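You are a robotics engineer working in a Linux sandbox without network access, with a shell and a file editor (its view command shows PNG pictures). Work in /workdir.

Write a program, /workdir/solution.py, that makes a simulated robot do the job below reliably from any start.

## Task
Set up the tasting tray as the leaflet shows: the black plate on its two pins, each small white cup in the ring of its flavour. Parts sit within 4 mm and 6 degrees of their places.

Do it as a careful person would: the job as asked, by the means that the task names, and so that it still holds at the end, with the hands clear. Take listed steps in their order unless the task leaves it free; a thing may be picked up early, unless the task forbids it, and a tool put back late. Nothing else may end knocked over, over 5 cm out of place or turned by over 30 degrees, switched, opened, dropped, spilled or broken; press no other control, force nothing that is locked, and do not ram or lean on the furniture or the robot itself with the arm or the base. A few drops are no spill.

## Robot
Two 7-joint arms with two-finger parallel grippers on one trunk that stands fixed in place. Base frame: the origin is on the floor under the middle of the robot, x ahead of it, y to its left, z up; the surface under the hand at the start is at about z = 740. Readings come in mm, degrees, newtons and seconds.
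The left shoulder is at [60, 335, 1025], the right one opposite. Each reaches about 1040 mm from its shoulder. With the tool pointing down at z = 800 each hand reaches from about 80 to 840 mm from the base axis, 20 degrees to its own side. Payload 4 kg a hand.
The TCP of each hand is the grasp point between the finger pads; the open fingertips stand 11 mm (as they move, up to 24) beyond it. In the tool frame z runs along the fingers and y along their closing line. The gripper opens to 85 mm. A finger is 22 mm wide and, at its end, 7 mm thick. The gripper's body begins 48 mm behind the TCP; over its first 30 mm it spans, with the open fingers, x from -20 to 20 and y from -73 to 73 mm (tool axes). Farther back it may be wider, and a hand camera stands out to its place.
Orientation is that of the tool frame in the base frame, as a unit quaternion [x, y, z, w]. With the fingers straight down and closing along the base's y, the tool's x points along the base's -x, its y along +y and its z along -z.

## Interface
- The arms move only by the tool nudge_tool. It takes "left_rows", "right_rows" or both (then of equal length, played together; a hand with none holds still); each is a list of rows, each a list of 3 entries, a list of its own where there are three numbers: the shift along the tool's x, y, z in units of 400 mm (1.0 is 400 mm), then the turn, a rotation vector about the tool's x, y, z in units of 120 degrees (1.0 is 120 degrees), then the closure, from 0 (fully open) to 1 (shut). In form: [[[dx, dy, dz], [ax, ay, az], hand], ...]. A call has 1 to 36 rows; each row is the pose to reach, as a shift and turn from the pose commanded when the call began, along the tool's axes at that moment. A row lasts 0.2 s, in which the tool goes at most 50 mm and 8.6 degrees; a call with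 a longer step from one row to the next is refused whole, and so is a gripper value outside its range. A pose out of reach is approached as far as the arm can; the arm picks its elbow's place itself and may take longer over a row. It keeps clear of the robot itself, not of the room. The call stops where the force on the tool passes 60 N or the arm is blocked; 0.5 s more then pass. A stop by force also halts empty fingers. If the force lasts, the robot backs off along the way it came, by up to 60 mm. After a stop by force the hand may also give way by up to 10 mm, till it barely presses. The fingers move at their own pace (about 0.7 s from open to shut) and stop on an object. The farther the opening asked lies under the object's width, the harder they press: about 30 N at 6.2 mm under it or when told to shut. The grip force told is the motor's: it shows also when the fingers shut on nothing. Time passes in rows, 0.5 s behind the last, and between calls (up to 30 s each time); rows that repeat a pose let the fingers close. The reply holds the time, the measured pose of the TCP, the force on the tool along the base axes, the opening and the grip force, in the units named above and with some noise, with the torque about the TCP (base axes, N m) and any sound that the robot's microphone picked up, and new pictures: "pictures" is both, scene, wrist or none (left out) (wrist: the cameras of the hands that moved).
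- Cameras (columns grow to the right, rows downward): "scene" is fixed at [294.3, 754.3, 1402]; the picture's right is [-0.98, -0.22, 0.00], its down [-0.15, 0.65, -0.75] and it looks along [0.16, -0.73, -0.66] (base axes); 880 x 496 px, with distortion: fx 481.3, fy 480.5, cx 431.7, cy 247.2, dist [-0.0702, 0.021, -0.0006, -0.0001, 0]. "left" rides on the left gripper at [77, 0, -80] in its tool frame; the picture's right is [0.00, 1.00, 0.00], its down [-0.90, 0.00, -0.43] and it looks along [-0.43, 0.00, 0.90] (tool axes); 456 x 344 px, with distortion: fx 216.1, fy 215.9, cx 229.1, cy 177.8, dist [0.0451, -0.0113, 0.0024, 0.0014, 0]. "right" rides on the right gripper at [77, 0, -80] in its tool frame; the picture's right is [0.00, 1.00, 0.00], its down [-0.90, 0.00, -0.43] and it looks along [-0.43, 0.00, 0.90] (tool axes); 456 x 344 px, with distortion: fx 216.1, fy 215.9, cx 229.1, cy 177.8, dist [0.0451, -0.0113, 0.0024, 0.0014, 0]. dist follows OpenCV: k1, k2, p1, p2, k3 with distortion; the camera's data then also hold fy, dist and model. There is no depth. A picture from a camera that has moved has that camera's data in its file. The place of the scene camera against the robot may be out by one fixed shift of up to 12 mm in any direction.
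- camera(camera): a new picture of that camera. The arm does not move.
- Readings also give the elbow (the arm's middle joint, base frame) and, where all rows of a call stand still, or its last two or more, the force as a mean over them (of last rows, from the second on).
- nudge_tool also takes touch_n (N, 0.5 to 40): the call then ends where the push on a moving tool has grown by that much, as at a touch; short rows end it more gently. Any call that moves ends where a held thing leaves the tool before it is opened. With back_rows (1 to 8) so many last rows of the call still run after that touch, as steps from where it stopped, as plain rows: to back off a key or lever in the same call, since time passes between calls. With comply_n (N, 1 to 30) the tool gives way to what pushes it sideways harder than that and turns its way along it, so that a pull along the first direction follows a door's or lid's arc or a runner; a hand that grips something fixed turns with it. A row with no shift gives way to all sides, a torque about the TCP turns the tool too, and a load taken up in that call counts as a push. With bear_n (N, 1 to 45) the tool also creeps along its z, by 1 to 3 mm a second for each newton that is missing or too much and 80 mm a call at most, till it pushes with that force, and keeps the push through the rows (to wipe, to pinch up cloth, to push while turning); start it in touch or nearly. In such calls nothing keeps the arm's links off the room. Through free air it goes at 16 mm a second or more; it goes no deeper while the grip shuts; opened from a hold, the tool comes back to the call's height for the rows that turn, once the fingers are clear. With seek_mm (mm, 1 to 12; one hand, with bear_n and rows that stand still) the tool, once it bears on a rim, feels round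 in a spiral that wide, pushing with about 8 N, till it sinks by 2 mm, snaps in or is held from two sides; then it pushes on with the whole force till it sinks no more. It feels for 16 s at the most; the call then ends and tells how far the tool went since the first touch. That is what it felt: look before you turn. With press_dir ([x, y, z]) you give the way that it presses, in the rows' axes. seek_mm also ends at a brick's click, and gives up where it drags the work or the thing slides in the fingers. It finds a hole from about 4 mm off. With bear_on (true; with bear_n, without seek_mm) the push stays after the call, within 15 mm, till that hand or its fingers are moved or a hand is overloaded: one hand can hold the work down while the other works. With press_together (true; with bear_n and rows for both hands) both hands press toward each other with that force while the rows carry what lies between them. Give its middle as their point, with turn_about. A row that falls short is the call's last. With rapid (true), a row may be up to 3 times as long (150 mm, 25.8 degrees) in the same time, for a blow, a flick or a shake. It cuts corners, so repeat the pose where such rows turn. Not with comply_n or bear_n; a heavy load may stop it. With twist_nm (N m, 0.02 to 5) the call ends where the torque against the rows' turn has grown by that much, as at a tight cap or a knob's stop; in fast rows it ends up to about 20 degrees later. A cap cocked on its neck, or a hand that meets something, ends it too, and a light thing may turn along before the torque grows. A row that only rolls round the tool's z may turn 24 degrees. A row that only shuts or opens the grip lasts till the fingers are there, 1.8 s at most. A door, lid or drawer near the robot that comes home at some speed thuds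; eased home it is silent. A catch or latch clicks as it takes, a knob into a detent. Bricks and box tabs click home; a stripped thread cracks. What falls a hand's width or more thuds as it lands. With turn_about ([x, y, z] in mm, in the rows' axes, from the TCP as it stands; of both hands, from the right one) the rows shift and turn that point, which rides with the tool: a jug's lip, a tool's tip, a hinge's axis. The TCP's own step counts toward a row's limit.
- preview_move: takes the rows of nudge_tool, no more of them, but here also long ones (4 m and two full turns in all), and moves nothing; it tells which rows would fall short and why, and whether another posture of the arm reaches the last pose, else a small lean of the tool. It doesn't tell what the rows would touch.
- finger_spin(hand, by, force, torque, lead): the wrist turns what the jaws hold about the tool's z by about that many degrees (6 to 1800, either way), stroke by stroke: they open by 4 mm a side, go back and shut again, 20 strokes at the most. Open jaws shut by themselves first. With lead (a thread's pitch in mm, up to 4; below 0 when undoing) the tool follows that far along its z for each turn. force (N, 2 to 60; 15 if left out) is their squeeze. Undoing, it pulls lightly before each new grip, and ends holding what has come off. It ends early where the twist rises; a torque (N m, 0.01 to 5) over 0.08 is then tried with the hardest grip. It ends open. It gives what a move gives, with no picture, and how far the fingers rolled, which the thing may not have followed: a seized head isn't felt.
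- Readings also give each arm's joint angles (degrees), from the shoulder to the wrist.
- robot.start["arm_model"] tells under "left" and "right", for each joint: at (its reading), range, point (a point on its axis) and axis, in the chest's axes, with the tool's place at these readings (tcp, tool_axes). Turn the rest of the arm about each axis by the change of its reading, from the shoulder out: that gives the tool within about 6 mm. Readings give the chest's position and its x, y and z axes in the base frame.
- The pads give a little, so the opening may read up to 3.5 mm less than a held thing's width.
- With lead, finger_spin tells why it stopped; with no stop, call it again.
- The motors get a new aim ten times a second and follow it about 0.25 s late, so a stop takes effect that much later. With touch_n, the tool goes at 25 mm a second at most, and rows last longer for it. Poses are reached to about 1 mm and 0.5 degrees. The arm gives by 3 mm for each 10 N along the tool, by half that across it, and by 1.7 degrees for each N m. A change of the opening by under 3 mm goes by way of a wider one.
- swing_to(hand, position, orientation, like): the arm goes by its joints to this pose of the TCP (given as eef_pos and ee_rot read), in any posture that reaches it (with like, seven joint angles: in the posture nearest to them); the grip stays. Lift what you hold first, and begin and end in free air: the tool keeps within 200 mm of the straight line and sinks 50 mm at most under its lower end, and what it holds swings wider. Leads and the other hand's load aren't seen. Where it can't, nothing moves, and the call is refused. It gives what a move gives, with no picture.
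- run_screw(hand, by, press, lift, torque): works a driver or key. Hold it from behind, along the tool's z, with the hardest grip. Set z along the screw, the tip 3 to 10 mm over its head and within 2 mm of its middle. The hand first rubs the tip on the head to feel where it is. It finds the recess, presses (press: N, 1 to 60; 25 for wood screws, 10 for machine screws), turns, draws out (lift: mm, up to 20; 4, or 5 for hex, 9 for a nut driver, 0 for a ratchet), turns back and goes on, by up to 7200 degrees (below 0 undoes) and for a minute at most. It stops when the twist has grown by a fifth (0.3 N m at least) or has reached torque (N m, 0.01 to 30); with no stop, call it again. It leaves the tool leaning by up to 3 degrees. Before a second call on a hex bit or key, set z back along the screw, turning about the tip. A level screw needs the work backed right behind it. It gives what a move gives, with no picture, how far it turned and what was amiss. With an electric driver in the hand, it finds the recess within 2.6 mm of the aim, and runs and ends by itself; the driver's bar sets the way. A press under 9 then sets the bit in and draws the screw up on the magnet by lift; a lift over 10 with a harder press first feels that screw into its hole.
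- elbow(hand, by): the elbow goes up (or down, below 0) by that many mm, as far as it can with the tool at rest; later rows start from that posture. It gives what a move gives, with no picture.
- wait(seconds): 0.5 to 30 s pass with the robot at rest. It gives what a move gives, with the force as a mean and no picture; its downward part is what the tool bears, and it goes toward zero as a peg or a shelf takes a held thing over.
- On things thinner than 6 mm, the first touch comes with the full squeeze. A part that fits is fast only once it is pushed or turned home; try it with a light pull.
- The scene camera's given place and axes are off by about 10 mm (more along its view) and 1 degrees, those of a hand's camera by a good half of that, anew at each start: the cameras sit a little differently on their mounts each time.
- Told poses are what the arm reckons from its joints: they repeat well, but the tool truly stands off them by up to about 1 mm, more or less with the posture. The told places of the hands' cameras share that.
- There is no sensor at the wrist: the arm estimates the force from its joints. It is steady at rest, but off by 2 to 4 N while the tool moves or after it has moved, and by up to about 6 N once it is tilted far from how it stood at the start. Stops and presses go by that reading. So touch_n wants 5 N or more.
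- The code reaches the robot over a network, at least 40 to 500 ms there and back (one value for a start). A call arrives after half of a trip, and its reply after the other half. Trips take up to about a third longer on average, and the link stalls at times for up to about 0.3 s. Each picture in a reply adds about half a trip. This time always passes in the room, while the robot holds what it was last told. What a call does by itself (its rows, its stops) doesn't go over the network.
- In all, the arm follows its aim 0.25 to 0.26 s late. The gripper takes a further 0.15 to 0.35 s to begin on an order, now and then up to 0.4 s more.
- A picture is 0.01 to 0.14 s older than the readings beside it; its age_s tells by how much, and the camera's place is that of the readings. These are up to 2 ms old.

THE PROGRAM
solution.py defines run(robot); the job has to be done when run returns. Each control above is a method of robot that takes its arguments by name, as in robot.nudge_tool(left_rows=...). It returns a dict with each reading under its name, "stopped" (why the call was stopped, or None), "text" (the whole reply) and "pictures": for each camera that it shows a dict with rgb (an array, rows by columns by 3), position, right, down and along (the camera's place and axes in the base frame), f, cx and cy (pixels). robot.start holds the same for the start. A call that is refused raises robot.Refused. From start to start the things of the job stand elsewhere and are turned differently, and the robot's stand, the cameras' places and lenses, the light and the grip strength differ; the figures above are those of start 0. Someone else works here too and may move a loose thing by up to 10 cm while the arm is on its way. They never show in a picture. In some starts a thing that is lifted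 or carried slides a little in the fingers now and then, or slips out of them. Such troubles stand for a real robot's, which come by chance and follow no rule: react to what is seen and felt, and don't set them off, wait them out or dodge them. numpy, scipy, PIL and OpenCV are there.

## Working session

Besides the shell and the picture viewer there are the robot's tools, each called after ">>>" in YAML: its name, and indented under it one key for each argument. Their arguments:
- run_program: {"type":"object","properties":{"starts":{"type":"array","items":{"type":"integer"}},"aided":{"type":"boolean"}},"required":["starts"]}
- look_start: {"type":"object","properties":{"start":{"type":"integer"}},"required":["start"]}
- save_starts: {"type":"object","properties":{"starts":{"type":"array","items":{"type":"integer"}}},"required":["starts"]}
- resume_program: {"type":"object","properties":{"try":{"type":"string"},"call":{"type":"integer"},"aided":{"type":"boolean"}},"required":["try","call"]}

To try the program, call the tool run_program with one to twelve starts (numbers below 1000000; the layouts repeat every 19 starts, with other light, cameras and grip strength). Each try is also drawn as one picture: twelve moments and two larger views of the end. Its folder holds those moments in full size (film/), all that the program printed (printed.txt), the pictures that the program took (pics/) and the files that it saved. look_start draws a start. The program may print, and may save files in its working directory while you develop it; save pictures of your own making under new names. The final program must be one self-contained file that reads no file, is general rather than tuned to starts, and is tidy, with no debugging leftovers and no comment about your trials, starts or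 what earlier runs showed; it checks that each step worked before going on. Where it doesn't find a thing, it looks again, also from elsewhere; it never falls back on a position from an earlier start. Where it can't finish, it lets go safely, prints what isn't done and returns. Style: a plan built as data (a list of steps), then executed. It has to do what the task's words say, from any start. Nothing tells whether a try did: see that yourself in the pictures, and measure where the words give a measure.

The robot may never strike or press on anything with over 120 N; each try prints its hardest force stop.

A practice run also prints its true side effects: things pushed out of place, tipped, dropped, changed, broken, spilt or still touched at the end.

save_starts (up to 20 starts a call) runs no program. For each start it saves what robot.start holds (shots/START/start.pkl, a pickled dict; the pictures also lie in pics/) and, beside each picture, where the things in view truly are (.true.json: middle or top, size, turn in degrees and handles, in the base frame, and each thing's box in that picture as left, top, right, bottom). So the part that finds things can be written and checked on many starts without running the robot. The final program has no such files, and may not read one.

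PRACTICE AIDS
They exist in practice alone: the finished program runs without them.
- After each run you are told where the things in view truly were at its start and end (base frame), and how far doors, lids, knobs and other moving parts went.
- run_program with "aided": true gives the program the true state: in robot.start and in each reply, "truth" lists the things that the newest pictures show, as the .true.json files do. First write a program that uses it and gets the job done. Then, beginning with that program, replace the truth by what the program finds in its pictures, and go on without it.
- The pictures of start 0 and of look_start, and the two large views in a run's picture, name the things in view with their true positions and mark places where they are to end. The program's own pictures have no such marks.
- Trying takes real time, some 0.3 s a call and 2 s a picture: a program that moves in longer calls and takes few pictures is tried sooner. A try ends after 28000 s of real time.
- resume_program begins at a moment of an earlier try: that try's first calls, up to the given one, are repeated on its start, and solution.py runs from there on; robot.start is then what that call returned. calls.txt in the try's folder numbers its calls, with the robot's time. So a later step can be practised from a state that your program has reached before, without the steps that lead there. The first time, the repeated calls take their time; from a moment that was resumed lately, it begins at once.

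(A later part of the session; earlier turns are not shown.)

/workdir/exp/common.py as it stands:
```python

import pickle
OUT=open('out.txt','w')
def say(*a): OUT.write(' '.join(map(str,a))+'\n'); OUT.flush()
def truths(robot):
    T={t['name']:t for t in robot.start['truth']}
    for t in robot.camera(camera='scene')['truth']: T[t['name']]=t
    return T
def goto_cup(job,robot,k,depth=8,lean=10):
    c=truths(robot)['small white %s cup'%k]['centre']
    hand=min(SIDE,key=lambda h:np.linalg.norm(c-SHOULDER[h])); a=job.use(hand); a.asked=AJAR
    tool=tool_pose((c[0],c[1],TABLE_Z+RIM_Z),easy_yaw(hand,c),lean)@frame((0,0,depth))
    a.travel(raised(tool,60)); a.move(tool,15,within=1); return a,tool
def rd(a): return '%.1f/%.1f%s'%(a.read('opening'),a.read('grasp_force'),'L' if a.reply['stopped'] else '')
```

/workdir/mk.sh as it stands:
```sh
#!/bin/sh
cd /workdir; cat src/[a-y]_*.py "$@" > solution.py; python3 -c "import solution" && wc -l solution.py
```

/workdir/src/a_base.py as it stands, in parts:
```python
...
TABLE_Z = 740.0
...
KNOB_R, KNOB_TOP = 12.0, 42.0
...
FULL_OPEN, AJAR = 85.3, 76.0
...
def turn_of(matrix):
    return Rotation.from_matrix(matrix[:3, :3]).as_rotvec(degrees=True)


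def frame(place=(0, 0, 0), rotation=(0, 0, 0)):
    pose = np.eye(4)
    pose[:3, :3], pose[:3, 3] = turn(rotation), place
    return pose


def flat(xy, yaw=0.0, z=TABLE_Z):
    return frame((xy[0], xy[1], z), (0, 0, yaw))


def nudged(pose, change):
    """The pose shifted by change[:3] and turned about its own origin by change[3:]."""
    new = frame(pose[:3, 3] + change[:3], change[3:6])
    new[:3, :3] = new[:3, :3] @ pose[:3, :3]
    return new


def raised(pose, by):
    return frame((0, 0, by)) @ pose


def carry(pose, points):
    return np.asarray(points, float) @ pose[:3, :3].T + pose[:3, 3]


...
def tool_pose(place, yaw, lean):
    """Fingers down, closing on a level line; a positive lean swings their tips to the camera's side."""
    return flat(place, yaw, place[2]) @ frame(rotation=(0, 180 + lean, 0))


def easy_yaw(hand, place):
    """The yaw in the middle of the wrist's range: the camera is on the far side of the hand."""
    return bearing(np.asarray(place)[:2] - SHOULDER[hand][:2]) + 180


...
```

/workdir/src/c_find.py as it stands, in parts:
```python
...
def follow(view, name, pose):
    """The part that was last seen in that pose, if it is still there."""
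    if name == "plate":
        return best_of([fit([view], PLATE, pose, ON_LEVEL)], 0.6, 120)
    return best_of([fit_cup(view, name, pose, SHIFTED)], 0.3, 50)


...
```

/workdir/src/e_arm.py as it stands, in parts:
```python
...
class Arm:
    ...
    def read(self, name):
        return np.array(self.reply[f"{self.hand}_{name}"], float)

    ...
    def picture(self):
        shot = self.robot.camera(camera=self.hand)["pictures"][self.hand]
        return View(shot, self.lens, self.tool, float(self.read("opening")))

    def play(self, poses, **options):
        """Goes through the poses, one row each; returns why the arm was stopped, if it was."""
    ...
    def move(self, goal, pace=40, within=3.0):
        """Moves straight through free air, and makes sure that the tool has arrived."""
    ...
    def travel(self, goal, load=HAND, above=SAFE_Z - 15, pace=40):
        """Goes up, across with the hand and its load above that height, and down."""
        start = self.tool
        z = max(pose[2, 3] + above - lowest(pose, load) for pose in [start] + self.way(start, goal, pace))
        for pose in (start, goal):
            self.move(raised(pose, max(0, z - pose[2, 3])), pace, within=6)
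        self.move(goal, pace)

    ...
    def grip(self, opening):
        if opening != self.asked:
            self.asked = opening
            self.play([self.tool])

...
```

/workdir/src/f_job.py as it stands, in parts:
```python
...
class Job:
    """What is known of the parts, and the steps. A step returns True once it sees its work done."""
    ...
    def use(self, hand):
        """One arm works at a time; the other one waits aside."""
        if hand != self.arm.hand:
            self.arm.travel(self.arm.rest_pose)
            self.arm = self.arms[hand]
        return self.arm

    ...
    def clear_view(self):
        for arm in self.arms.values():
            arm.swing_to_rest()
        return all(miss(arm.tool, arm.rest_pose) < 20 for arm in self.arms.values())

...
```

```bash
cd /workdir; cat > exp/e7.py <<'E'
def run(robot):
    job=Job(robot); job.clear_view(); a=job.use('left'); a.travel(tool_pose((460,200,1080),180,12)); a.picture()
    for i in range(2):
        t=truths(robot)['black ring plate']; c=np.array(t['centre']); a.asked=AJAR
        tool=tool_pose((c[0],c[1],TABLE_Z+KNOB_TOP),easy_yaw('left',c),10)@frame((0,0,8))
        a.travel(raised(tool,60)); a.move(tool,15,within=1)
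    a.grip(15); a.grip(50); tool=a.tool
    P=follow(a.picture(),'plate',flat(c,t['yaw'])).pose; rel=np.linalg.inv(P)@tool
    for ch in (5.5,11.3,16.3,26.3,35.3):
        o=[]
        for i in range(9):
            a.asked=36+ch; goal=P@rel@frame((0,5.0,0)); a.play([a.tool]*3+[goal]*3); a.move(goal,within=0.5)
            P=follow(a.picture(),'plate',P).pose
            clear=6-carry(np.linalg.inv(P@rel),a.tool[:3,3])[1]
            t0=a.reply['time']; a.grip(36); dt=a.reply['time']-t0
            Q=follow(a.picture(),'plate',P).pose
            o.append('%.1f+%.1f%s'%(clear,(Q[:3,3]-P[:3,3])@a.tool[:3,1],'L' if a.reply['stopped'] else '')); P=Q
        say(ch,*o)
    a.grip(76); a.move(raised(a.tool,60))
E
./mk.sh exp/common.py exp/e7.py
```

```text
1050 solution.py
```

>>> run_program:
  starts: [1]
  aided: true

```text
start 1: the program crashed; ended at 35 s after 15 calls; force stops 0; side effects: none; picture: runs/028_start1/film.png
truly, at the start (base frame, mm): wooden tasting board middle [684.0, 129.0, 767.0], turned -115.0 degrees; black ring plate middle [610.0, 473.0, 761.0], turned -8.0 degrees; small white chocolate cup middle [481.0, 116.0, 779.0], turned -93.0 degrees; small white strawberry cup middle [724.0, -246.0, 780.0], turned -29.0 degrees; small white green tea cup middle [623.0, -296.0, 781.0], turned -169.0 degrees; small white mango cup middle [788.0, -119.0, 782.0], turned -151.0 degrees
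truly, at the end (base frame, mm): wooden tasting board middle [684.0, 129.0, 767.0], turned -115.0 degrees; black ring plate middle [610.0, 473.0, 761.0], turned -8.0 degrees; small white chocolate cup middle [481.0, 116.0, 779.0], turned -93.0 degrees; small white strawberry cup middle [724.0, -246.0, 780.0], turned -29.0 degrees; small white green tea cup middle [623.0, -296.0, 781.0], turned -169.0 degrees; small white mango cup middle [788.0, -119.0, 782.0], turned -151.0 degrees
Traceback (most recent call last):
  File "solution.py", line 1039, in run
    P=follow(a.picture(),'plate',flat(c,t['yaw'])).pose; rel=np.linalg.inv(P)@tool
      ^^^^^^^^^^^^^^^^^^^^^^^^^^^^^^^^^^^^^^^^^^^^^^^^^
AttributeError: 'NoneType' object has no attribute 'pose'
```

```bash
cd /workdir; cat runs/028_start1/out.txt
```

```text
(no output)
```

```bash
cd /workdir; sed -i "s/P=follow(a.picture(),'plate',flat(c,t\['yaw'\])).pose/P=fit([a.picture()],PLATE,flat(c,t['yaw']),ANY_WAY,(18,14,10,7,4,2.5,2)).pose/; s/follow(a.picture(),'plate',P)/fit([a.picture()],PLATE,P,ON_LEVEL)/" exp/e7.py; ./mk.sh exp/common.py exp/e7.py
```

```text
1050 solution.py
```

>>> run_program:
  starts: [1]
  aided: true

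```text
start 1: the program ran to its end; ended at 338 s after 277 calls; force stops 0; side effects: none; picture: runs/029_start1/film.png
truly, at the start (base frame, mm): wooden tasting board middle [684.0, 129.0, 767.0], turned -115.0 degrees; black ring plate middle [610.0, 473.0, 761.0], turned -8.0 degrees; small white chocolate cup middle [481.0, 116.0, 779.0], turned -93.0 degrees; small white strawberry cup middle [724.0, -246.0, 780.0], turned -29.0 degrees; small white green tea cup middle [623.0, -296.0, 781.0], turned -169.0 degrees; small white mango cup middle [788.0, -119.0, 782.0], turned -151.0 degrees
truly, at the end (base frame, mm): wooden tasting board middle [684.0, 129.0, 767.0], turned -115.0 degrees; black ring plate middle [610.0, 473.0, 761.0], turned -8.0 degrees; small white chocolate cup middle [481.0, 116.0, 779.0], turned -93.0 degrees; small white strawberry cup middle [724.0, -246.0, 780.0], turned -29.0 degrees; small white green tea cup middle [623.0, -296.0, 781.0], turned -169.0 degrees; small white mango cup middle [788.0, -119.0, 782.0], turned -151.0 degrees
```

```bash
cd /workdir; cat runs/029_start1/out.txt
```

```text
5.5 0.7+0.0 0.7+-0.0 0.6+-0.3 1.3+0.0 1.2+-0.0 1.3+-0.0 1.2+0.0 1.3+-0.0 1.2+-0.0
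11.3 0.8+0.0 0.6+0.0 0.3+0.3 0.7+0.0 0.8+-0.0 0.9+-0.0 0.6+0.1 2.0+-0.1 1.1+-0.0
16.3 1.9+0.1 1.5+-0.1 0.8+0.0 1.3+-0.0 0.9+-0.0 0.7+0.1 1.2+0.0 0.6+-0.0 0.7+-0.0
26.3 0.9+0.0 1.1+-0.0 1.3+-0.0 1.0+0.0 1.0+0.1 1.3+-0.0 1.4+-0.2 0.9+0.0 1.5+0.0
35.3 1.2+0.1 0.3+0.0 0.4+0.1 0.8+0.1 0.4+0.1 0.8+0.0 1.0+0.0 0.8+0.0 0.7+-0.2
```

```bash
cd /workdir; cat > exp/e8.py <<'E'
def run(robot):
    job=Job(robot); job.clear_view()
    for k in ('strawberry','green tea','mango'):
        a,tool=goto_cup(job,robot,k); a,tool=goto_cup(job,robot,k)
        o=[]
        for ask in [55.0]*5+[53.7]*5:
            a.grip(76); t=a.reply['time']; a.grip(ask); s=rd(a)+('!' if a.reply['time']-t>2.35 else '')
            z=truths(robot)['small white %s cup'%k]['centre'][2]
            a.play([raised(tool,h) for h in (5,15,15)]); up=truths(robot)['small white %s cup'%k]['centre'][2]-z
            a.play([raised(tool,h) for h in (10,5,0,0)])
            o.append(s+('' if up>12 else 'u%d'%up)+('' if a.read('grasp_force')>0.4 else 'z'))
            if ask<54 and a.read('grasp_force')<0.5: break
        say(k[:5],*o); a.grip(76)
E
./mk.sh exp/common.py exp/e8.py
```

```text
1044 solution.py
```

>>> run_program:
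  starts: [1,3,14]
  aided: true

```text
start 1: the program ran to its end; ended at 211 s after 173 calls; force stops 0; side effects: taste mango broken; picture: runs/030_start1/film.png
truly, at the start (base frame, mm): wooden tasting board middle [684.0, 129.0, 767.0], turned -115.0 degrees; black ring plate middle [610.0, 473.0, 761.0], turned -8.0 degrees; small white chocolate cup middle [481.0, 116.0, 779.0], turned -93.0 degrees; small white strawberry cup middle [724.0, -246.0, 780.0], turned -29.0 degrees; small white green tea cup middle [623.0, -296.0, 781.0], turned -169.0 degrees; small white mango cup middle [788.0, -119.0, 782.0], turned -151.0 degrees
truly, at the end (base frame, mm): wooden tasting board middle [684.0, 129.0, 767.0], turned -115.0 degrees; black ring plate middle [610.0, 473.0, 761.0], turned -8.0 degrees; small white chocolate cup middle [481.0, 116.0, 779.0], turned -93.0 degrees; small white strawberry cup middle [725.0, -246.0, 780.0], turned -28.0 degrees; small white green tea cup middle [630.0, -295.0, 781.0], turned -167.0 degrees; small white mango cup middle [799.0, -116.0, 782.0], turned -154.0 degrees; spoon carton middle [970.0, -310.0, 770.0], turned -96.0 degrees; leaflet middle [965.0, 134.0, 873.0], turned -89.0 degrees

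start 3: the program ran to its end; ended at 152 s after 142 calls; force stops 0; side effects: none; picture: runs/030_start3/film.png
truly, at the start (base frame, mm): wooden tasting board middle [430.0, 11.0, 767.0], turned 84.0 degrees; black ring plate middle [536.0, 292.0, 761.0], turned 56.0 degrees; small white chocolate cup middle [752.0, -217.0, 779.0], turned 172.0 degrees; small white strawberry cup middle [318.0, -156.0, 780.0], turned -149.0 degrees; small white green tea cup middle [510.0, -301.0, 781.0], turned -109.0 degrees; small white mango cup middle [658.0, -55.0, 782.0], turned 135.0 degrees; leaflet middle [823.0, 128.0, 873.0], turned -89.0 degrees
truly, at the end (base frame, mm): wooden tasting board middle [430.0, 11.0, 767.0], turned 84.0 degrees; black ring plate middle [536.0, 292.0, 761.0], turned 56.0 degrees; small white chocolate cup middle [752.0, -217.0, 779.0], turned 172.0 degrees; small white strawberry cup middle [322.0, -153.0, 780.0], turned -154.0 degrees; small white green tea cup middle [514.0, -301.0, 781.0], turned -112.0 degrees; small white mango cup middle [659.0, -55.0, 782.0], turned 137.0 degrees; leaflet middle [823.0, 128.0, 873.0], turned -89.0 degrees; spoon carton middle [870.0, -360.0, 770.0], turned -96.0 degrees

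start 14: the program ran to its end; ended at 181 s after 158 calls; force stops 0; side effects: none; picture: runs/030_start14/film.png
truly, at the start (base frame, mm): wooden tasting board middle [553.0, 270.0, 767.0], turned 143.0 degrees; black ring plate middle [447.0, 572.0, 761.0], turned 12.0 degrees; small white chocolate cup middle [410.0, -89.0, 779.0], turned -112.0 degrees; small white strawberry cup middle [602.0, 48.0, 780.0], turned 3.0 degrees; small white green tea cup middle [736.0, -151.0, 781.0], turned 150.0 degrees; small white mango cup middle [717.0, -27.0, 782.0], turned -11.0 degrees; leaflet middle [855.0, 322.0, 873.0], turned -89.0 degrees
truly, at the end (base frame, mm): wooden tasting board middle [553.0, 270.0, 767.0], turned 143.0 degrees; black ring plate middle [447.0, 572.0, 761.0], turned 12.0 degrees; small white chocolate cup middle [410.0, -89.0, 779.0], turned -112.0 degrees; small white strawberry cup middle [609.0, 44.0, 780.0], turned -1.0 degrees; small white green tea cup middle [743.0, -149.0, 781.0], turned 150.0 degrees; small white mango cup middle [691.0, -94.0, 782.0], turned -24.0 degrees; spoon carton middle [870.0, -210.0, 770.0], turned -96.0 degrees; leaflet middle [855.0, 322.0, 873.0], turned -89.0 degrees
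```

```bash
cd /workdir; tail -n 3 runs/030_start*/out.txt
```

```text
==> runs/030_start1/out.txt <==
straw 55.6/0.8 55.1/1.1 55.1/1.0 55.6/0.7u12 55.1/0.9 54.1/3.2 54.1/2.7 54.1/3.4 54.1/3.5 54.1/3.0
green 55.1/0.8u6 55.1/0.5u4 55.1/0.1u2z 55.6/0.4u2 55.6/0.1u2z 54.1/1.9 51.5/23.5u0z
mango 55.1/0.8u1 55.1/0.7u2 55.1/0.1u1z 55.6/0.5u1z 55.6/0.3u1z 54.1/2.3u0 54.3/0.0L!u0z

==> runs/030_start14/out.txt <==
straw 55.6/0.5u1z 55.6/0.4u2z 54.8/1.0 55.2/0.2u8 55.2/0.2u3 54.0/2.0 54.0/0.1Lu0z
green 55.6/1.3u8 55.6/0.0u3z 55.6/0.1u1z 54.8/1.1 55.2/0.6u5 53.6/3.7z
mango 55.2/0.6u5z 55.2/0.3u10z 55.6/0.2u5 55.6/0.2u1z 54.8/0.8 53.6/3.8 54.0/1.9 54.0/0.1Lu0z

==> runs/030_start3/out.txt <==
straw 55.5/0.3u11z 55.5/0.1u2 55.5/0.0u2z 54.8/0.2 54.8/0.7u11 53.6/0.1Lu1z
green 55.5/0.4u0z 55.5/0.2u2z 54.8/0.6 54.8/0.7 55.1/0.5u7 54.0/0.1Lu0z
mango 55.1/1.3 55.5/0.7z 55.5/1.7 55.1/1.4 55.1/0.4 54.0/2.7 54.0/0.0Lu0z
```

```bash
cd /workdir; cat > exp/e9.py <<'E'
def run(robot):
    job=Job(robot); job.clear_view()
    def call(ops,poses):
        t=a.reply['time']; st=[np.linalg.inv(a.tool)@p for p in poses]
        a.reply=robot.nudge_tool(**{a.hand+'_rows':[[(s[:3,3]/400).tolist(),(turn_of(s)/120).tolist(),1-o/85.3] for s,o in zip(st,ops)]})
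        return a.reply['time']-t
    for k,v in zip(('strawberry','green tea','mango'),VAR):
        a,tool=goto_cup(job,robot,k); a,tool=goto_cup(job,robot,k)
        o=[]
        for i in range(8):
            call([76]*3,[tool]*3)
            if v=='a': t=call([49.7]*12,[nudged(tool,np.r_[0,0,0,0,0,1.5*(-1)**j]) for j in range(11)]+[tool])
            if v=='b': t=call([49.7+0.12*(j%2) for j in range(1,13)],[tool]*12)
            if v=='c': t=call([49.7+0.12*(j%2) for j in range(1,13)],[nudged(tool,np.r_[0,0,0,0,0,1.5*(-1)**j]) for j in range(11)]+[tool])
            s=rd(a)+'(%.1f)'%t
            for j in range(2): a.reply=robot.wait(seconds=0.7)
            o.append(s+'%.1f'%a.read('grasp_force'))
            if a.read('grasp_force')<1: break
        say(k[:5],v,*o); a.asked=50; a.grip(76)
VAR='abc'
E
./mk.sh exp/common.py exp/e9.py
```

```text
1051 solution.py
```

>>> run_program:
  starts: [1,9]
  aided: true

```text
start 1: the program ran to its end; ended at 113 s after 63 calls; force stops 0; side effects: taste strawberry broken; taste green tea broken; taste mango broken; picture: runs/031_start1/film.png
truly, at the start (base frame, mm): wooden tasting board middle [684.0, 129.0, 767.0], turned -115.0 degrees; black ring plate middle [610.0, 473.0, 761.0], turned -8.0 degrees; small white chocolate cup middle [481.0, 116.0, 779.0], turned -93.0 degrees; small white strawberry cup middle [724.0, -246.0, 780.0], turned -29.0 degrees; small white green tea cup middle [623.0, -296.0, 781.0], turned -169.0 degrees; small white mango cup middle [788.0, -119.0, 782.0], turned -151.0 degrees
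truly, at the end (base frame, mm): wooden tasting board middle [684.0, 129.0, 767.0], turned -115.0 degrees; black ring plate middle [610.0, 473.0, 761.0], turned -8.0 degrees; small white chocolate cup middle [481.0, 116.0, 779.0], turned -93.0 degrees; small white strawberry cup middle [727.0, -246.0, 780.0], turned -23.0 degrees; small white green tea cup middle [623.0, -296.0, 781.0], turned -168.0 degrees; small white mango cup middle [787.0, -119.0, 782.0], turned -153.0 degrees; spoon carton middle [970.0, -310.0, 770.0], turned -96.0 degrees; leaflet middle [965.0, 134.0, 873.0], turned -89.0 degrees

start 9: the program ran to its end; ended at 235 s after 116 calls; force stops 0; side effects: taste strawberry broken; picture: runs/031_start9/film.png
truly, at the start (base frame, mm): wooden tasting board middle [461.0, 255.0, 767.0], turned 4.0 degrees; black ring plate middle [533.0, 529.0, 761.0], turned -46.0 degrees; small white chocolate cup middle [781.0, -76.0, 779.0], turned 175.0 degrees; small white strawberry cup middle [425.0, 1.0, 780.0], turned -69.0 degrees; small white green tea cup middle [736.0, 179.0, 781.0], turned -168.0 degrees; small white mango cup middle [566.0, 71.0, 782.0], turned 50.0 degrees
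truly, at the end (base frame, mm): wooden tasting board middle [461.0, 255.0, 767.0], turned 4.0 degrees; black ring plate middle [533.0, 529.0, 761.0], turned -46.0 degrees; small white chocolate cup middle [781.0, -76.0, 779.0], turned 175.0 degrees; small white strawberry cup middle [426.0, 0.0, 780.0], turned -69.0 degrees; small white green tea cup middle [737.0, 179.0, 781.0], turned -166.0 degrees; small white mango cup middle [568.0, 70.0, 782.0], turned 54.0 degrees; black draw lever middle [604.0, -660.0, 812.0], turned -90.0 degrees; steel draw valve middle [540.0, -660.0, 770.0], turned -90.0 degrees; cream draw lever middle [604.0, -720.0, 812.0], turned -90.0 degrees; leaflet middle [913.0, 266.0, 873.0], turned -90.0 degrees; steel draw valve middle [540.0, -720.0, 770.0], turned -90.0 degrees; green drying board middle [540.0, -720.0, 750.0], turned -90.0 degrees; brown draw lever middle [604.0, -780.0, 812.0], turned -90.0 degrees; spoon carton middle [920.0, -160.0, 770.0], turned -96.0 degrees; steel draw valve middle [540.0, -780.0, 770.0], turned -90.0 degrees
```

```bash
cd /workdir; tail -n 3 runs/031_start*/out.txt
```

```text
==> runs/031_start1/out.txt <==
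straw a 51.5/10.8(3.1)10.6 50.4/2.4L(3.0)2.3 49.9/3.7(3.2)3.9 50.4/1.7(3.1)2.1 49.9/0.1L(2.4)0.0
green b 53.3/1.7L(2.6)0.1
mango c 52.0/8.1(3.2)8.2 52.0/0.0L(3.4)0.8

==> runs/031_start9/out.txt <==
straw a 52.0/8.4(3.3)8.5 52.0/8.9(3.3)8.8 52.0/7.7(3.2)8.6 51.5/10.2(3.3)10.2 49.1/1.1L(3.0)0.0
green b 52.0/7.8(3.2)7.9 51.5/8.3(3.2)8.7 52.0/7.8(3.3)8.0 51.5/7.9(3.4)8.6 51.5/8.3(3.3)8.1 51.5/8.5(3.4)8.3 51.5/7.7(3.3)7.4 51.5/8.2(3.3)8.0
mango c 52.0/10.2(3.3)10.2 52.0/9.1(3.3)8.0 52.0/8.0(3.3)9.2 52.0/8.4(3.3)8.7 51.5/8.6(3.3)8.4 51.5/8.4(3.2)8.4 51.5/8.5(3.4)8.3 51.5/8.8(3.3)9.1
```

```bash
cd /workdir; cat > exp/e10.py <<'E'
import time
def run(robot):
    job=Job(robot); job.clear_view()
    def call(ops,poses,**kw):
        t=a.reply['time']; st=[np.linalg.inv(a.tool)@p for p in poses]
        a.reply=robot.nudge_tool(**{a.hand+'_rows':[[(s[:3,3]/400).tolist(),(turn_of(s)/120).tolist(),1-o/85.3] for s,o in zip(st,ops)]},**kw)
        return a.reply['time']-t
    a=job.arm; tool=a.tool; o=[]
    for kw,poses in (({},[tool]),({},[raised(tool,4)]),({'rapid':True},[raised(tool,4)]),({'twist_nm':0.02},[nudged(tool,np.r_[0,0,0,0,0,5])]),({'touch_n':0.5},[raised(tool,4)]),({'touch_n':9},[raised(tool,4)]),({'comply_n':9},[raised(tool,4)])):
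        call([76]*3,[tool]*3); t=call([49.7],poses,**kw); o.append('%s %s(%.2f)'%(list(kw),rd(a),t))
    say(*o)
    for k,v in zip(('strawberry','green tea','mango'),VAR):
        a,tool=goto_cup(job,robot,k); a,tool=goto_cup(job,robot,k)
        o=[]
        for i in range(7):
            for j in range(5):
                call([76]*3,[tool]*3); call([54.95],[tool]); s='%.1f>'%a.read('grasp_force')
                if a.read('grasp_force')>0.7: break
            t=call([49.7],[tool])
            s+=rd(a)+'(%.1f)'%t
            for j in range(2): a.reply=robot.wait(seconds=0.7)
            o.append(s+'%.1f'%a.read('grasp_force'))
            if a.read('grasp_force')<1: break
        say(k[:5],v,*o); a.asked=50; a.grip(76)
VAR='ddd'
E
./mk.sh exp/common.py exp/e10.py
```

```text
1056 solution.py
```

>>> run_program:
  starts: [1]
  aided: true

```text
start 1: the program crashed; ended at 52 s after 27 calls; force stops 0; side effects: none; picture: runs/032_start1/film.png
truly, at the start (base frame, mm): wooden tasting board middle [684.0, 129.0, 767.0], turned -115.0 degrees; black ring plate middle [610.0, 473.0, 761.0], turned -8.0 degrees; small white chocolate cup middle [481.0, 116.0, 779.0], turned -93.0 degrees; small white strawberry cup middle [724.0, -246.0, 780.0], turned -29.0 degrees; small white green tea cup middle [623.0, -296.0, 781.0], turned -169.0 degrees; small white mango cup middle [788.0, -119.0, 782.0], turned -151.0 degrees
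truly, at the end (base frame, mm): wooden tasting board middle [684.0, 129.0, 767.0], turned -115.0 degrees; black ring plate middle [610.0, 473.0, 761.0], turned -8.0 degrees; small white chocolate cup middle [481.0, 116.0, 779.0], turned -93.0 degrees; small white strawberry cup middle [761.0, -279.0, 780.0], turned -26.0 degrees; small white green tea cup middle [623.0, -296.0, 781.0], turned -169.0 degrees; small white mango cup middle [788.0, -119.0, 782.0], turned -151.0 degrees; spoon carton middle [970.0, -310.0, 770.0], turned -96.0 degrees
Traceback (most recent call last):
  File "solution.py", line 1044, in run
    a,tool=goto_cup(job,robot,k); a,tool=goto_cup(job,robot,k)
                                         ~~~~~~~~^^^^^^^^^^^^^
  File "solution.py", line 1030, in goto_cup
    a.travel(raised(tool,60)); a.move(tool,15,within=1); return a,tool
                               ~~~~~~^^^^^^^^^^^^^^^^^^
  File "solution.py", line 672, in move
    raise Trouble(f"the {self.hand} arm was stopped: {stopped}")
<run_path>.Trouble: the right arm was stopped: stopped in row 2 (right hand): the held thing left the tool; the commanded pose is now the measured one
```

```bash
cd /workdir; cat runs/032_start*/out.txt
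```

```text
[] 49.1/0.0(1.60) [] 49.1/0.1(1.40) ['rapid'] 49.1/0.1(1.40) ['twist_nm'] 49.1/0.0(1.40) ['touch_n'] 49.1/0.1L(1.10) ['touch_n'] 49.1/0.1(1.40) ['comply_n'] 49.1/0.0(1.40)
```

```bash
cd /workdir; cat > exp/e10.py <<'E'
import time
def run(robot):
    job=Job(robot); job.clear_view()
    def call(ops,poses,**kw):
        t=a.reply['time']; st=[np.linalg.inv(a.tool)@p for p in poses]
        a.reply=robot.nudge_tool(**{a.hand+'_rows':[[(s[:3,3]/400).tolist(),(turn_of(s)/120).tolist(),1-o/85.3] for s,o in zip(st,ops)]},**kw)
        return a.reply['time']-t
    for k,v in zip(('strawberry','green tea','mango'),VAR):
        for i in range(3):
            try: a,tool=goto_cup(job,robot,k)
            except Trouble as e: say(e,rd(job.arm))
        o=[]
        for i in range(7):
            call([76]*3,[tool]*3); s=''
            if v=='d':
                for j in range(5):
                    call([76]*3,[tool]*3); call([54.95],[tool]); s='%.1f>'%a.read('grasp_force')
                    if a.read('grasp_force')>0.7: break
                t=call([49.7],[tool])
            else:
                call([76]*2,[raised(tool,4)]*2); t=call([49.7],[tool],touch_n=0.5); time.sleep(2)
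            s+=rd(a)+'(%.1f)'%t
            for j in range(2): a.reply=robot.wait(seconds=0.5); s+=rd(a)+','
            o.append(s)
            if a.read('grasp_force')<1: break
        say(k[:5],v,*o); a.asked=50; a.grip(76)
VAR='ded'
E
./mk.sh exp/common.py exp/e10.py
```

```text
1058 solution.py
```

>>> run_program:
  starts: [1]
  aided: true

```text
start 1: the program ran to its end; ended at 207 s after 139 calls; force stops 0; side effects: taste strawberry broken; taste mango broken; picture: runs/033_start1/film.png
truly, at the start (base frame, mm): wooden tasting board middle [684.0, 129.0, 767.0], turned -115.0 degrees; black ring plate middle [610.0, 473.0, 761.0], turned -8.0 degrees; small white chocolate cup middle [481.0, 116.0, 779.0], turned -93.0 degrees; small white strawberry cup middle [724.0, -246.0, 780.0], turned -29.0 degrees; small white green tea cup middle [623.0, -296.0, 781.0], turned -169.0 degrees; small white mango cup middle [788.0, -119.0, 782.0], turned -151.0 degrees
truly, at the end (base frame, mm): wooden tasting board middle [684.0, 129.0, 767.0], turned -115.0 degrees; black ring plate middle [610.0, 473.0, 761.0], turned -8.0 degrees; small white chocolate cup middle [481.0, 116.0, 779.0], turned -93.0 degrees; small white strawberry cup middle [725.0, -246.0, 780.0], turned -31.0 degrees; small white green tea cup middle [624.0, -296.0, 781.0], turned -167.0 degrees; small white mango cup middle [789.0, -119.0, 782.0], turned -152.0 degrees; spoon carton middle [970.0, -310.0, 770.0], turned -96.0 degrees; leaflet middle [965.0, 134.0, 873.0], turned -89.0 degrees
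```

```bash
cd /workdir; cat runs/033_start*/out.txt
```

```text
straw d 1.2>51.5/7.4(1.4)51.5/7.2,51.5/7.6, 0.0>51.2/8.9(1.7)51.5/6.7,51.5/7.4, 0.1>49.1/30.2(1.4)50.7/0.0,49.9/0.0,
green e 54.1/12.6L(1.0)52.0/10.8,52.0/10.3, 54.3/16.7L(1.0)52.0/9.7,52.0/9.3, 53.6/11.7L(1.1)51.5/10.0,51.5/10.1, 52.5/7.4L(1.0)51.5/10.9,51.5/10.3, 52.0/7.7L(1.3)51.5/9.3,51.5/9.5, 52.0/9.6L(1.0)52.0/9.9,52.0/9.2, 53.6/13.0L(1.0)52.0/8.7,52.0/8.9,
mango d 0.9>51.2/7.4(1.4)51.2/8.0,51.2/8.1, 0.2>45.2/17.4(1.5)49.9/0.0,49.9/0.0,
```

```bash
cd /workdir; cat > exp/e10.py <<'E'
import time
def run(robot):
    job=Job(robot); job.clear_view()
    def call(ops,poses,**kw):
        t=a.reply['time']; st=[np.linalg.inv(a.tool)@p for p in poses]
        a.reply=robot.nudge_tool(**{a.hand+'_rows':[[(s[:3,3]/400).tolist(),(turn_of(s)/120).tolist(),1-o/85.3] for s,o in zip(st,ops)]},**kw)
        return a.reply['time']-t
    for k,v in zip(('strawberry','green tea','mango'),VAR):
        for i in range(3):
            try: a,tool=goto_cup(job,robot,k)
            except Trouble as e: say(e,rd(job.arm))
        o=[]
        for i in range(7):
            call([76]*5,[tool]*3+[raised(tool,4)]*2); t=call([49.7],[tool],touch_n=0.5)
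            s=rd(a)+'(%.1f,z%.0f)'%(t,a.tool[2,3]-tool[2,3])
            if v=='s': time.sleep(2)
            else: robot.wait(seconds=2)
            call([49.7]*8,[raised(tool,z) for z in (3,6,9,12,9,6,3,2)]); s+=rd(a)
            o.append(s)
            if a.read('grasp_force')<1: break
        say(k[:5],v,*o); a.asked=50; a.grip(76)
VAR='sws'
E
./mk.sh exp/common.py exp/e10.py
```

```text
1053 solution.py
```

>>> run_program:
  starts: [1,9]
  aided: true

```text
start 1: the program ran to its end; ended at 176 s after 93 calls; force stops 0; side effects: taste strawberry broken; taste mango broken; picture: runs/034_start1/film.png
truly, at the start (base frame, mm): wooden tasting board middle [684.0, 129.0, 767.0], turned -115.0 degrees; black ring plate middle [610.0, 473.0, 761.0], turned -8.0 degrees; small white chocolate cup middle [481.0, 116.0, 779.0], turned -93.0 degrees; small white strawberry cup middle [724.0, -246.0, 780.0], turned -29.0 degrees; small white green tea cup middle [623.0, -296.0, 781.0], turned -169.0 degrees; small white mango cup middle [788.0, -119.0, 782.0], turned -151.0 degrees
truly, at the end (base frame, mm): wooden tasting board middle [684.0, 129.0, 767.0], turned -115.0 degrees; black ring plate middle [610.0, 473.0, 761.0], turned -8.0 degrees; small white chocolate cup middle [481.0, 116.0, 779.0], turned -93.0 degrees; small white strawberry cup middle [725.0, -246.0, 780.0], turned -29.0 degrees; small white green tea cup middle [627.0, -295.0, 781.0], turned -167.0 degrees; small white mango cup middle [789.0, -119.0, 782.0], turned -154.0 degrees; spoon carton middle [970.0, -310.0, 770.0], turned -96.0 degrees; leaflet middle [965.0, 134.0, 873.0], turned -89.0 degrees

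start 9: the program ran to its end; ended at 246 s after 112 calls; force stops 0; side effects: taste strawberry broken; picture: runs/034_start9/film.png
truly, at the start (base frame, mm): wooden tasting board middle [461.0, 255.0, 767.0], turned 4.0 degrees; black ring plate middle [533.0, 529.0, 761.0], turned -46.0 degrees; small white chocolate cup middle [781.0, -76.0, 779.0], turned 175.0 degrees; small white strawberry cup middle [425.0, 1.0, 780.0], turned -69.0 degrees; small white green tea cup middle [736.0, 179.0, 781.0], turned -168.0 degrees; small white mango cup middle [566.0, 71.0, 782.0], turned 50.0 degrees
truly, at the end (base frame, mm): wooden tasting board middle [461.0, 255.0, 767.0], turned 4.0 degrees; black ring plate middle [533.0, 529.0, 761.0], turned -46.0 degrees; small white chocolate cup middle [781.0, -76.0, 779.0], turned 175.0 degrees; small white strawberry cup middle [427.0, 0.0, 780.0], turned -69.0 degrees; small white green tea cup middle [739.0, 178.0, 781.0], turned -166.0 degrees; small white mango cup middle [568.0, 71.0, 782.0], turned 53.0 degrees; black draw lever middle [604.0, -660.0, 812.0], turned -90.0 degrees; steel draw valve middle [540.0, -660.0, 770.0], turned -90.0 degrees; cream draw lever middle [604.0, -720.0, 812.0], turned -90.0 degrees; leaflet middle [913.0, 266.0, 873.0], turned -90.0 degrees; steel draw valve middle [540.0, -720.0, 770.0], turned -90.0 degrees; green drying board middle [540.0, -720.0, 750.0], turned -90.0 degrees; brown draw lever middle [604.0, -780.0, 812.0], turned -90.0 degrees; spoon carton middle [920.0, -160.0, 770.0], turned -96.0 degrees; steel draw valve middle [540.0, -780.0, 770.0], turned -90.0 degrees
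```

```bash
cd /workdir; cat runs/034_start*/out.txt
```

```text
straw s 52.8/12.2L(1.0,z6)52.0/10.5 52.8/8.0L(1.1,z-1)51.5/9.5 53.3/9.7L(1.0,z4)51.5/10.0 56.7/2.2L(0.9,z1)49.9/0.0
green w 53.3/8.2L(1.0,z5)52.0/11.1 54.3/15.3L(1.0,z0)51.5/9.6 52.5/11.0L(1.1,z5)52.0/9.5 52.0/7.8L(1.2,z1)51.5/8.8 52.5/9.5L(0.9,z5)51.5/11.7 52.8/11.7L(1.0,z2)52.0/8.9 52.0/8.6L(1.0,z4)52.0/9.1
mango s 52.8/9.9L(0.9,z5)52.0/7.9 52.8/9.9L(1.0,z1)51.5/8.1 60.8/2.4L(0.9,z4)49.9/0.1
straw s 52.5/9.3L(1.4,z4)52.0/9.3 52.0/7.2L(1.5,z0)52.0/8.5 52.0/8.0L(1.5,z2)51.5/8.5 55.6/12.8L(1.3,z4)52.0/9.0 50.4/11.6L(1.5,z1)49.9/1.8 50.4/0.6L(1.6,z0)50.4/0.7
green w 52.8/6.6L(1.4,z3)52.0/10.5 52.8/9.9L(1.3,z5)52.0/11.0 52.5/8.0L(1.4,z1)52.0/8.8 52.5/8.0L(1.3,z2)52.0/9.0 52.5/7.3L(1.3,z1)52.0/9.1 52.0/7.5L(1.3,z3)51.5/9.9 52.5/7.5L(1.3,z4)52.0/10.0
mango s 52.8/10.0L(1.2,z5)52.0/11.5 52.5/7.4L(1.4,z1)52.0/8.8 52.5/8.1L(1.3,z4)52.5/8.7 52.5/7.7L(1.3,z2)52.0/10.4 52.0/8.2L(1.3,z2)52.0/8.5 52.5/9.0L(1.2,z4)52.0/8.7 52.5/7.0L(1.5,z1)52.0/8.4
```

```bash
cd /workdir; cat > exp/e10.py <<'E'
def run(robot):
    job=Job(robot); job.clear_view()
    def call(ops,poses,**kw):
        t=a.reply['time']; st=[np.linalg.inv(a.tool)@p for p in poses]
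        a.reply=robot.nudge_tool(**{a.hand+'_rows':[[(s[:3,3]/400).tolist(),(turn_of(s)/120).tolist(),1-o/85.3] for s,o in zip(st,ops)]},**kw)
        return a.reply['time']-t
    for k in ('strawberry','green tea','mango'):
        for i in range(3):
            try: a,tool=goto_cup(job,robot,k)
            except Trouble as e: say(e,rd(job.arm))
        o=[]
        for n in (2,1)*4:
            call([76]*5,[tool]*3+[raised(tool,3)]*2); t=call([76,49.7][-n:],[tool,raised(tool,-3)][:n],touch_n=0.5)
            s='%d:%.1f%s'%(n,a.read('opening'),'' if a.reply['stopped'] else 'N')
            if a.read('opening')<55:
                a.reply=robot.wait(seconds=1)
                call([49.7]*8,[raised(tool,z) for z in (3,6,9,12,9,6,3,2)]); s+='>'+rd(a)
            o.append(s)
            if a.read('grasp_force')<1 and a.read('opening')<52: break
        say(k[:5],*o); a.asked=50; a.grip(76)
E
./mk.sh exp/common.py exp/e10.py
```

```text
1051 solution.py
```

>>> run_program:
  starts: [1,9,8,14]
  aided: true

```text
start 1: the program ran to its end; ended at 180 s after 113 calls; force stops 0; side effects: taste strawberry broken; picture: runs/035_start1/film.png
truly, at the start (base frame, mm): wooden tasting board middle [684.0, 129.0, 767.0], turned -115.0 degrees; black ring plate middle [610.0, 473.0, 761.0], turned -8.0 degrees; small white chocolate cup middle [481.0, 116.0, 779.0], turned -93.0 degrees; small white strawberry cup middle [724.0, -246.0, 780.0], turned -29.0 degrees; small white green tea cup middle [623.0, -296.0, 781.0], turned -169.0 degrees; small white mango cup middle [788.0, -119.0, 782.0], turned -151.0 degrees
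truly, at the end (base frame, mm): wooden tasting board middle [684.0, 129.0, 767.0], turned -115.0 degrees; black ring plate middle [610.0, 473.0, 761.0], turned -8.0 degrees; small white chocolate cup middle [481.0, 116.0, 779.0], turned -93.0 degrees; small white strawberry cup middle [728.0, -246.0, 780.0], turned -30.0 degrees; small white green tea cup middle [622.0, -296.0, 781.0], turned -167.0 degrees; small white mango cup middle [790.0, -119.0, 782.0], turned -153.0 degrees; spoon carton middle [970.0, -310.0, 770.0], turned -96.0 degrees; leaflet middle [965.0, 134.0, 873.0], turned -89.0 degrees

start 9: the program ran to its end; ended at 249 s after 131 calls; force stops 0; side effects: none; picture: runs/035_start9/film.png
truly, at the start (base frame, mm): wooden tasting board middle [461.0, 255.0, 767.0], turned 4.0 degrees; black ring plate middle [533.0, 529.0, 761.0], turned -46.0 degrees; small white chocolate cup middle [781.0, -76.0, 779.0], turned 175.0 degrees; small white strawberry cup middle [425.0, 1.0, 780.0], turned -69.0 degrees; small white green tea cup middle [736.0, 179.0, 781.0], turned -168.0 degrees; small white mango cup middle [566.0, 71.0, 782.0], turned 50.0 degrees
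truly, at the end (base frame, mm): wooden tasting board middle [461.0, 255.0, 767.0], turned 4.0 degrees; black ring plate middle [533.0, 529.0, 761.0], turned -46.0 degrees; small white chocolate cup middle [781.0, -76.0, 779.0], turned 175.0 degrees; small white strawberry cup middle [428.0, 0.0, 780.0], turned -69.0 degrees; small white green tea cup middle [736.0, 179.0, 781.0], turned -166.0 degrees; small white mango cup middle [571.0, 69.0, 782.0], turned 53.0 degrees; black draw lever middle [604.0, -660.0, 812.0], turned -90.0 degrees; steel draw valve middle [540.0, -660.0, 770.0], turned -90.0 degrees; cream draw lever middle [604.0, -720.0, 812.0], turned -90.0 degrees; leaflet middle [913.0, 266.0, 873.0], turned -90.0 degrees; steel draw valve middle [540.0, -720.0, 770.0], turned -90.0 degrees; green drying board middle [540.0, -720.0, 750.0], turned -90.0 degrees; brown draw lever middle [604.0, -780.0, 812.0], turned -90.0 degrees; spoon carton middle [920.0, -160.0, 770.0], turned -96.0 degrees; steel draw valve middle [540.0, -780.0, 770.0], turned -90.0 degrees

start 8: the program crashed; ended at 40 s after 22 calls; force stops 0; side effects: none; picture: runs/035_start8/film.png
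truly, at the start (base frame, mm): wooden tasting board middle [581.0, 225.0, 767.0], turned 108.0 degrees; black ring plate middle [568.0, 506.0, 761.0], turned 129.0 degrees; small white chocolate cup middle [448.0, 40.0, 779.0], turned 135.0 degrees; small white strawberry cup middle [395.0, 261.0, 780.0], turned -124.0 degrees; small white green tea cup middle [595.0, -16.0, 781.0], turned 107.0 degrees; small white mango cup middle [425.0, -80.0, 782.0], turned 69.0 degrees; leaflet middle [854.0, 235.0, 873.0], turned -93.0 degrees
truly, at the end (base frame, mm): wooden tasting board middle [581.0, 225.0, 767.0], turned 108.0 degrees; black ring plate middle [568.0, 506.0, 761.0], turned 129.0 degrees; small white chocolate cup middle [448.0, 40.0, 779.0], turned 135.0 degrees; small white strawberry cup middle [300.0, 261.0, 780.0], turned -122.0 degrees; small white green tea cup middle [595.0, -16.0, 781.0], turned 107.0 degrees; small white mango cup middle [425.0, -80.0, 782.0], turned 69.0 degrees; black draw lever middle [554.0, -710.0, 812.0], turned -90.0 degrees; steel draw valve middle [490.0, -710.0, 770.0], turned -90.0 degrees; cream draw lever middle [554.0, -770.0, 812.0], turned -90.0 degrees; steel draw valve middle [490.0, -770.0, 770.0], turned -90.0 degrees; green drying board middle [490.0, -770.0, 750.0], turned -90.0 degrees; brown draw lever middle [554.0, -830.0, 812.0], turned -90.0 degrees
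Traceback (most recent call last):
  File "solution.py", line 1044, in run
    call([76]*5,[tool]*3+[raised(tool,3)]*2); t=call([76,49.7][-n:],[tool,raised(tool,-3)][:n],touch_n=0.5)
    ~~~~^^^^^^^^^^^^^^^^^^^^^^^^^^^^^^^^^^^^
  File "solution.py", line 1036, in call
    a.reply=robot.nudge_tool(**{a.hand+'_rows':[[(s[:3,3]/400).tolist(),(turn_of(s)/120).tolist(),1-o/85.3] for s,o in zip(st,ops)]},**kw)
            ~~~~~~~~~~~~~~~~^^^^^^^^^^^^^^^^^^^^^^^^^^^^^^^^^^^^^^^^^^^^^^^^^^^^^^^^^^^^^^^^^^^^^^^^^^^^^^^^^^^^^^^^^^^^^^^^^^^^^^^^^^^^^^
Refused: row 1 steps farther than a row can; nothing moved

start 14: the program ran to its end; ended at 216 s after 133 calls; force stops 0; side effects: none; picture: runs/035_start14/film.png
truly, at the start (base frame, mm): wooden tasting board middle [553.0, 270.0, 767.0], turned 143.0 degrees; black ring plate middle [447.0, 572.0, 761.0], turned 12.0 degrees; small white chocolate cup middle [410.0, -89.0, 779.0], turned -112.0 degrees; small white strawberry cup middle [602.0, 48.0, 780.0], turned 3.0 degrees; small white green tea cup middle [736.0, -151.0, 781.0], turned 150.0 degrees; small white mango cup middle [717.0, -27.0, 782.0], turned -11.0 degrees; leaflet middle [855.0, 322.0, 873.0], turned -89.0 degrees
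truly, at the end (base frame, mm): wooden tasting board middle [553.0, 270.0, 767.0], turned 143.0 degrees; black ring plate middle [447.0, 572.0, 761.0], turned 12.0 degrees; small white chocolate cup middle [410.0, -89.0, 779.0], turned -112.0 degrees; small white strawberry cup middle [605.0, 46.0, 780.0], turned 0.0 degrees; small white green tea cup middle [739.0, -149.0, 781.0], turned 150.0 degrees; small white mango cup middle [720.0, -25.0, 782.0], turned -10.0 degrees; spoon carton middle [870.0, -210.0, 770.0], turned -96.0 degrees; leaflet middle [855.0, 322.0, 873.0], turned -89.0 degrees
```

```bash
cd /workdir; tail -n 4 runs/035_start*/out.txt
```

```text
==> runs/035_start1/out.txt <==
straw 2:56.7 1:59.5 2:61.1 1:53.6>51.5/11.1 2:75.9 1:54.9>50.4/2.2 2:75.9 1:58.5
green 2:75.9 1:54.3>52.0/11.8 2:76.4 1:52.0>52.0/9.8 2:76.4 1:52.0>51.5/12.1 2:54.9>52.0/9.2 1:54.9>51.5/8.1
mango 2:76.4 1:53.3>52.0/9.9 2:76.4 1:53.3>52.0/9.3 2:76.4 1:54.3>52.0/9.4 2:76.4 1:52.8>52.0/9.2

==> runs/035_start14/out.txt <==
straw 2:54.8>52.0/10.1 1:52.4>52.0/10.1 2:53.6>52.0/10.3 1:52.4>52.0/9.5 2:52.8>52.0/10.1 1:52.4>52.0/8.5 2:53.2>52.0/9.8 1:52.4>52.0/8.3
green 2:55.2 1:53.6>52.0/11.6 2:52.4>52.0/11.0 1:52.4>52.0/9.6 2:52.4>52.0/10.3 1:52.4>52.0/10.5 2:75.6 1:52.8>52.0/9.8
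mango 2:75.6 1:52.4>52.0/10.0 2:54.4>52.0/8.3 1:52.8>51.6/7.6 2:76.4 1:52.4>51.6/8.9 2:52.8>52.0/9.4 1:52.8>51.6/7.4

==> runs/035_start8/out.txt <==
the left arm does not reach its aim 76.4/0.1
the left arm does not reach its aim 76.4/0.0

==> runs/035_start9/out.txt <==
straw 2:54.1>52.0/8.4 1:52.0>52.0/8.2 2:52.5>52.0/8.2 1:55.6 2:53.3>52.0/9.9 1:52.0>51.5/8.1 2:56.7 1:52.0>51.5/7.8
green 2:52.8>52.0/10.8 1:52.5>52.0/9.2 2:53.3>52.0/11.0 1:52.5>52.0/8.7 2:52.5>52.0/10.5 1:52.0>52.0/8.9 2:52.0>52.0/8.3 1:52.0>51.5/9.9
mango 2:52.5>52.0/9.1 1:52.5>52.0/8.3 2:59.5 1:52.5>51.5/9.7 2:53.3>52.0/9.0 1:52.0>52.0/9.1 2:52.0>52.0/9.3 1:55.1
```

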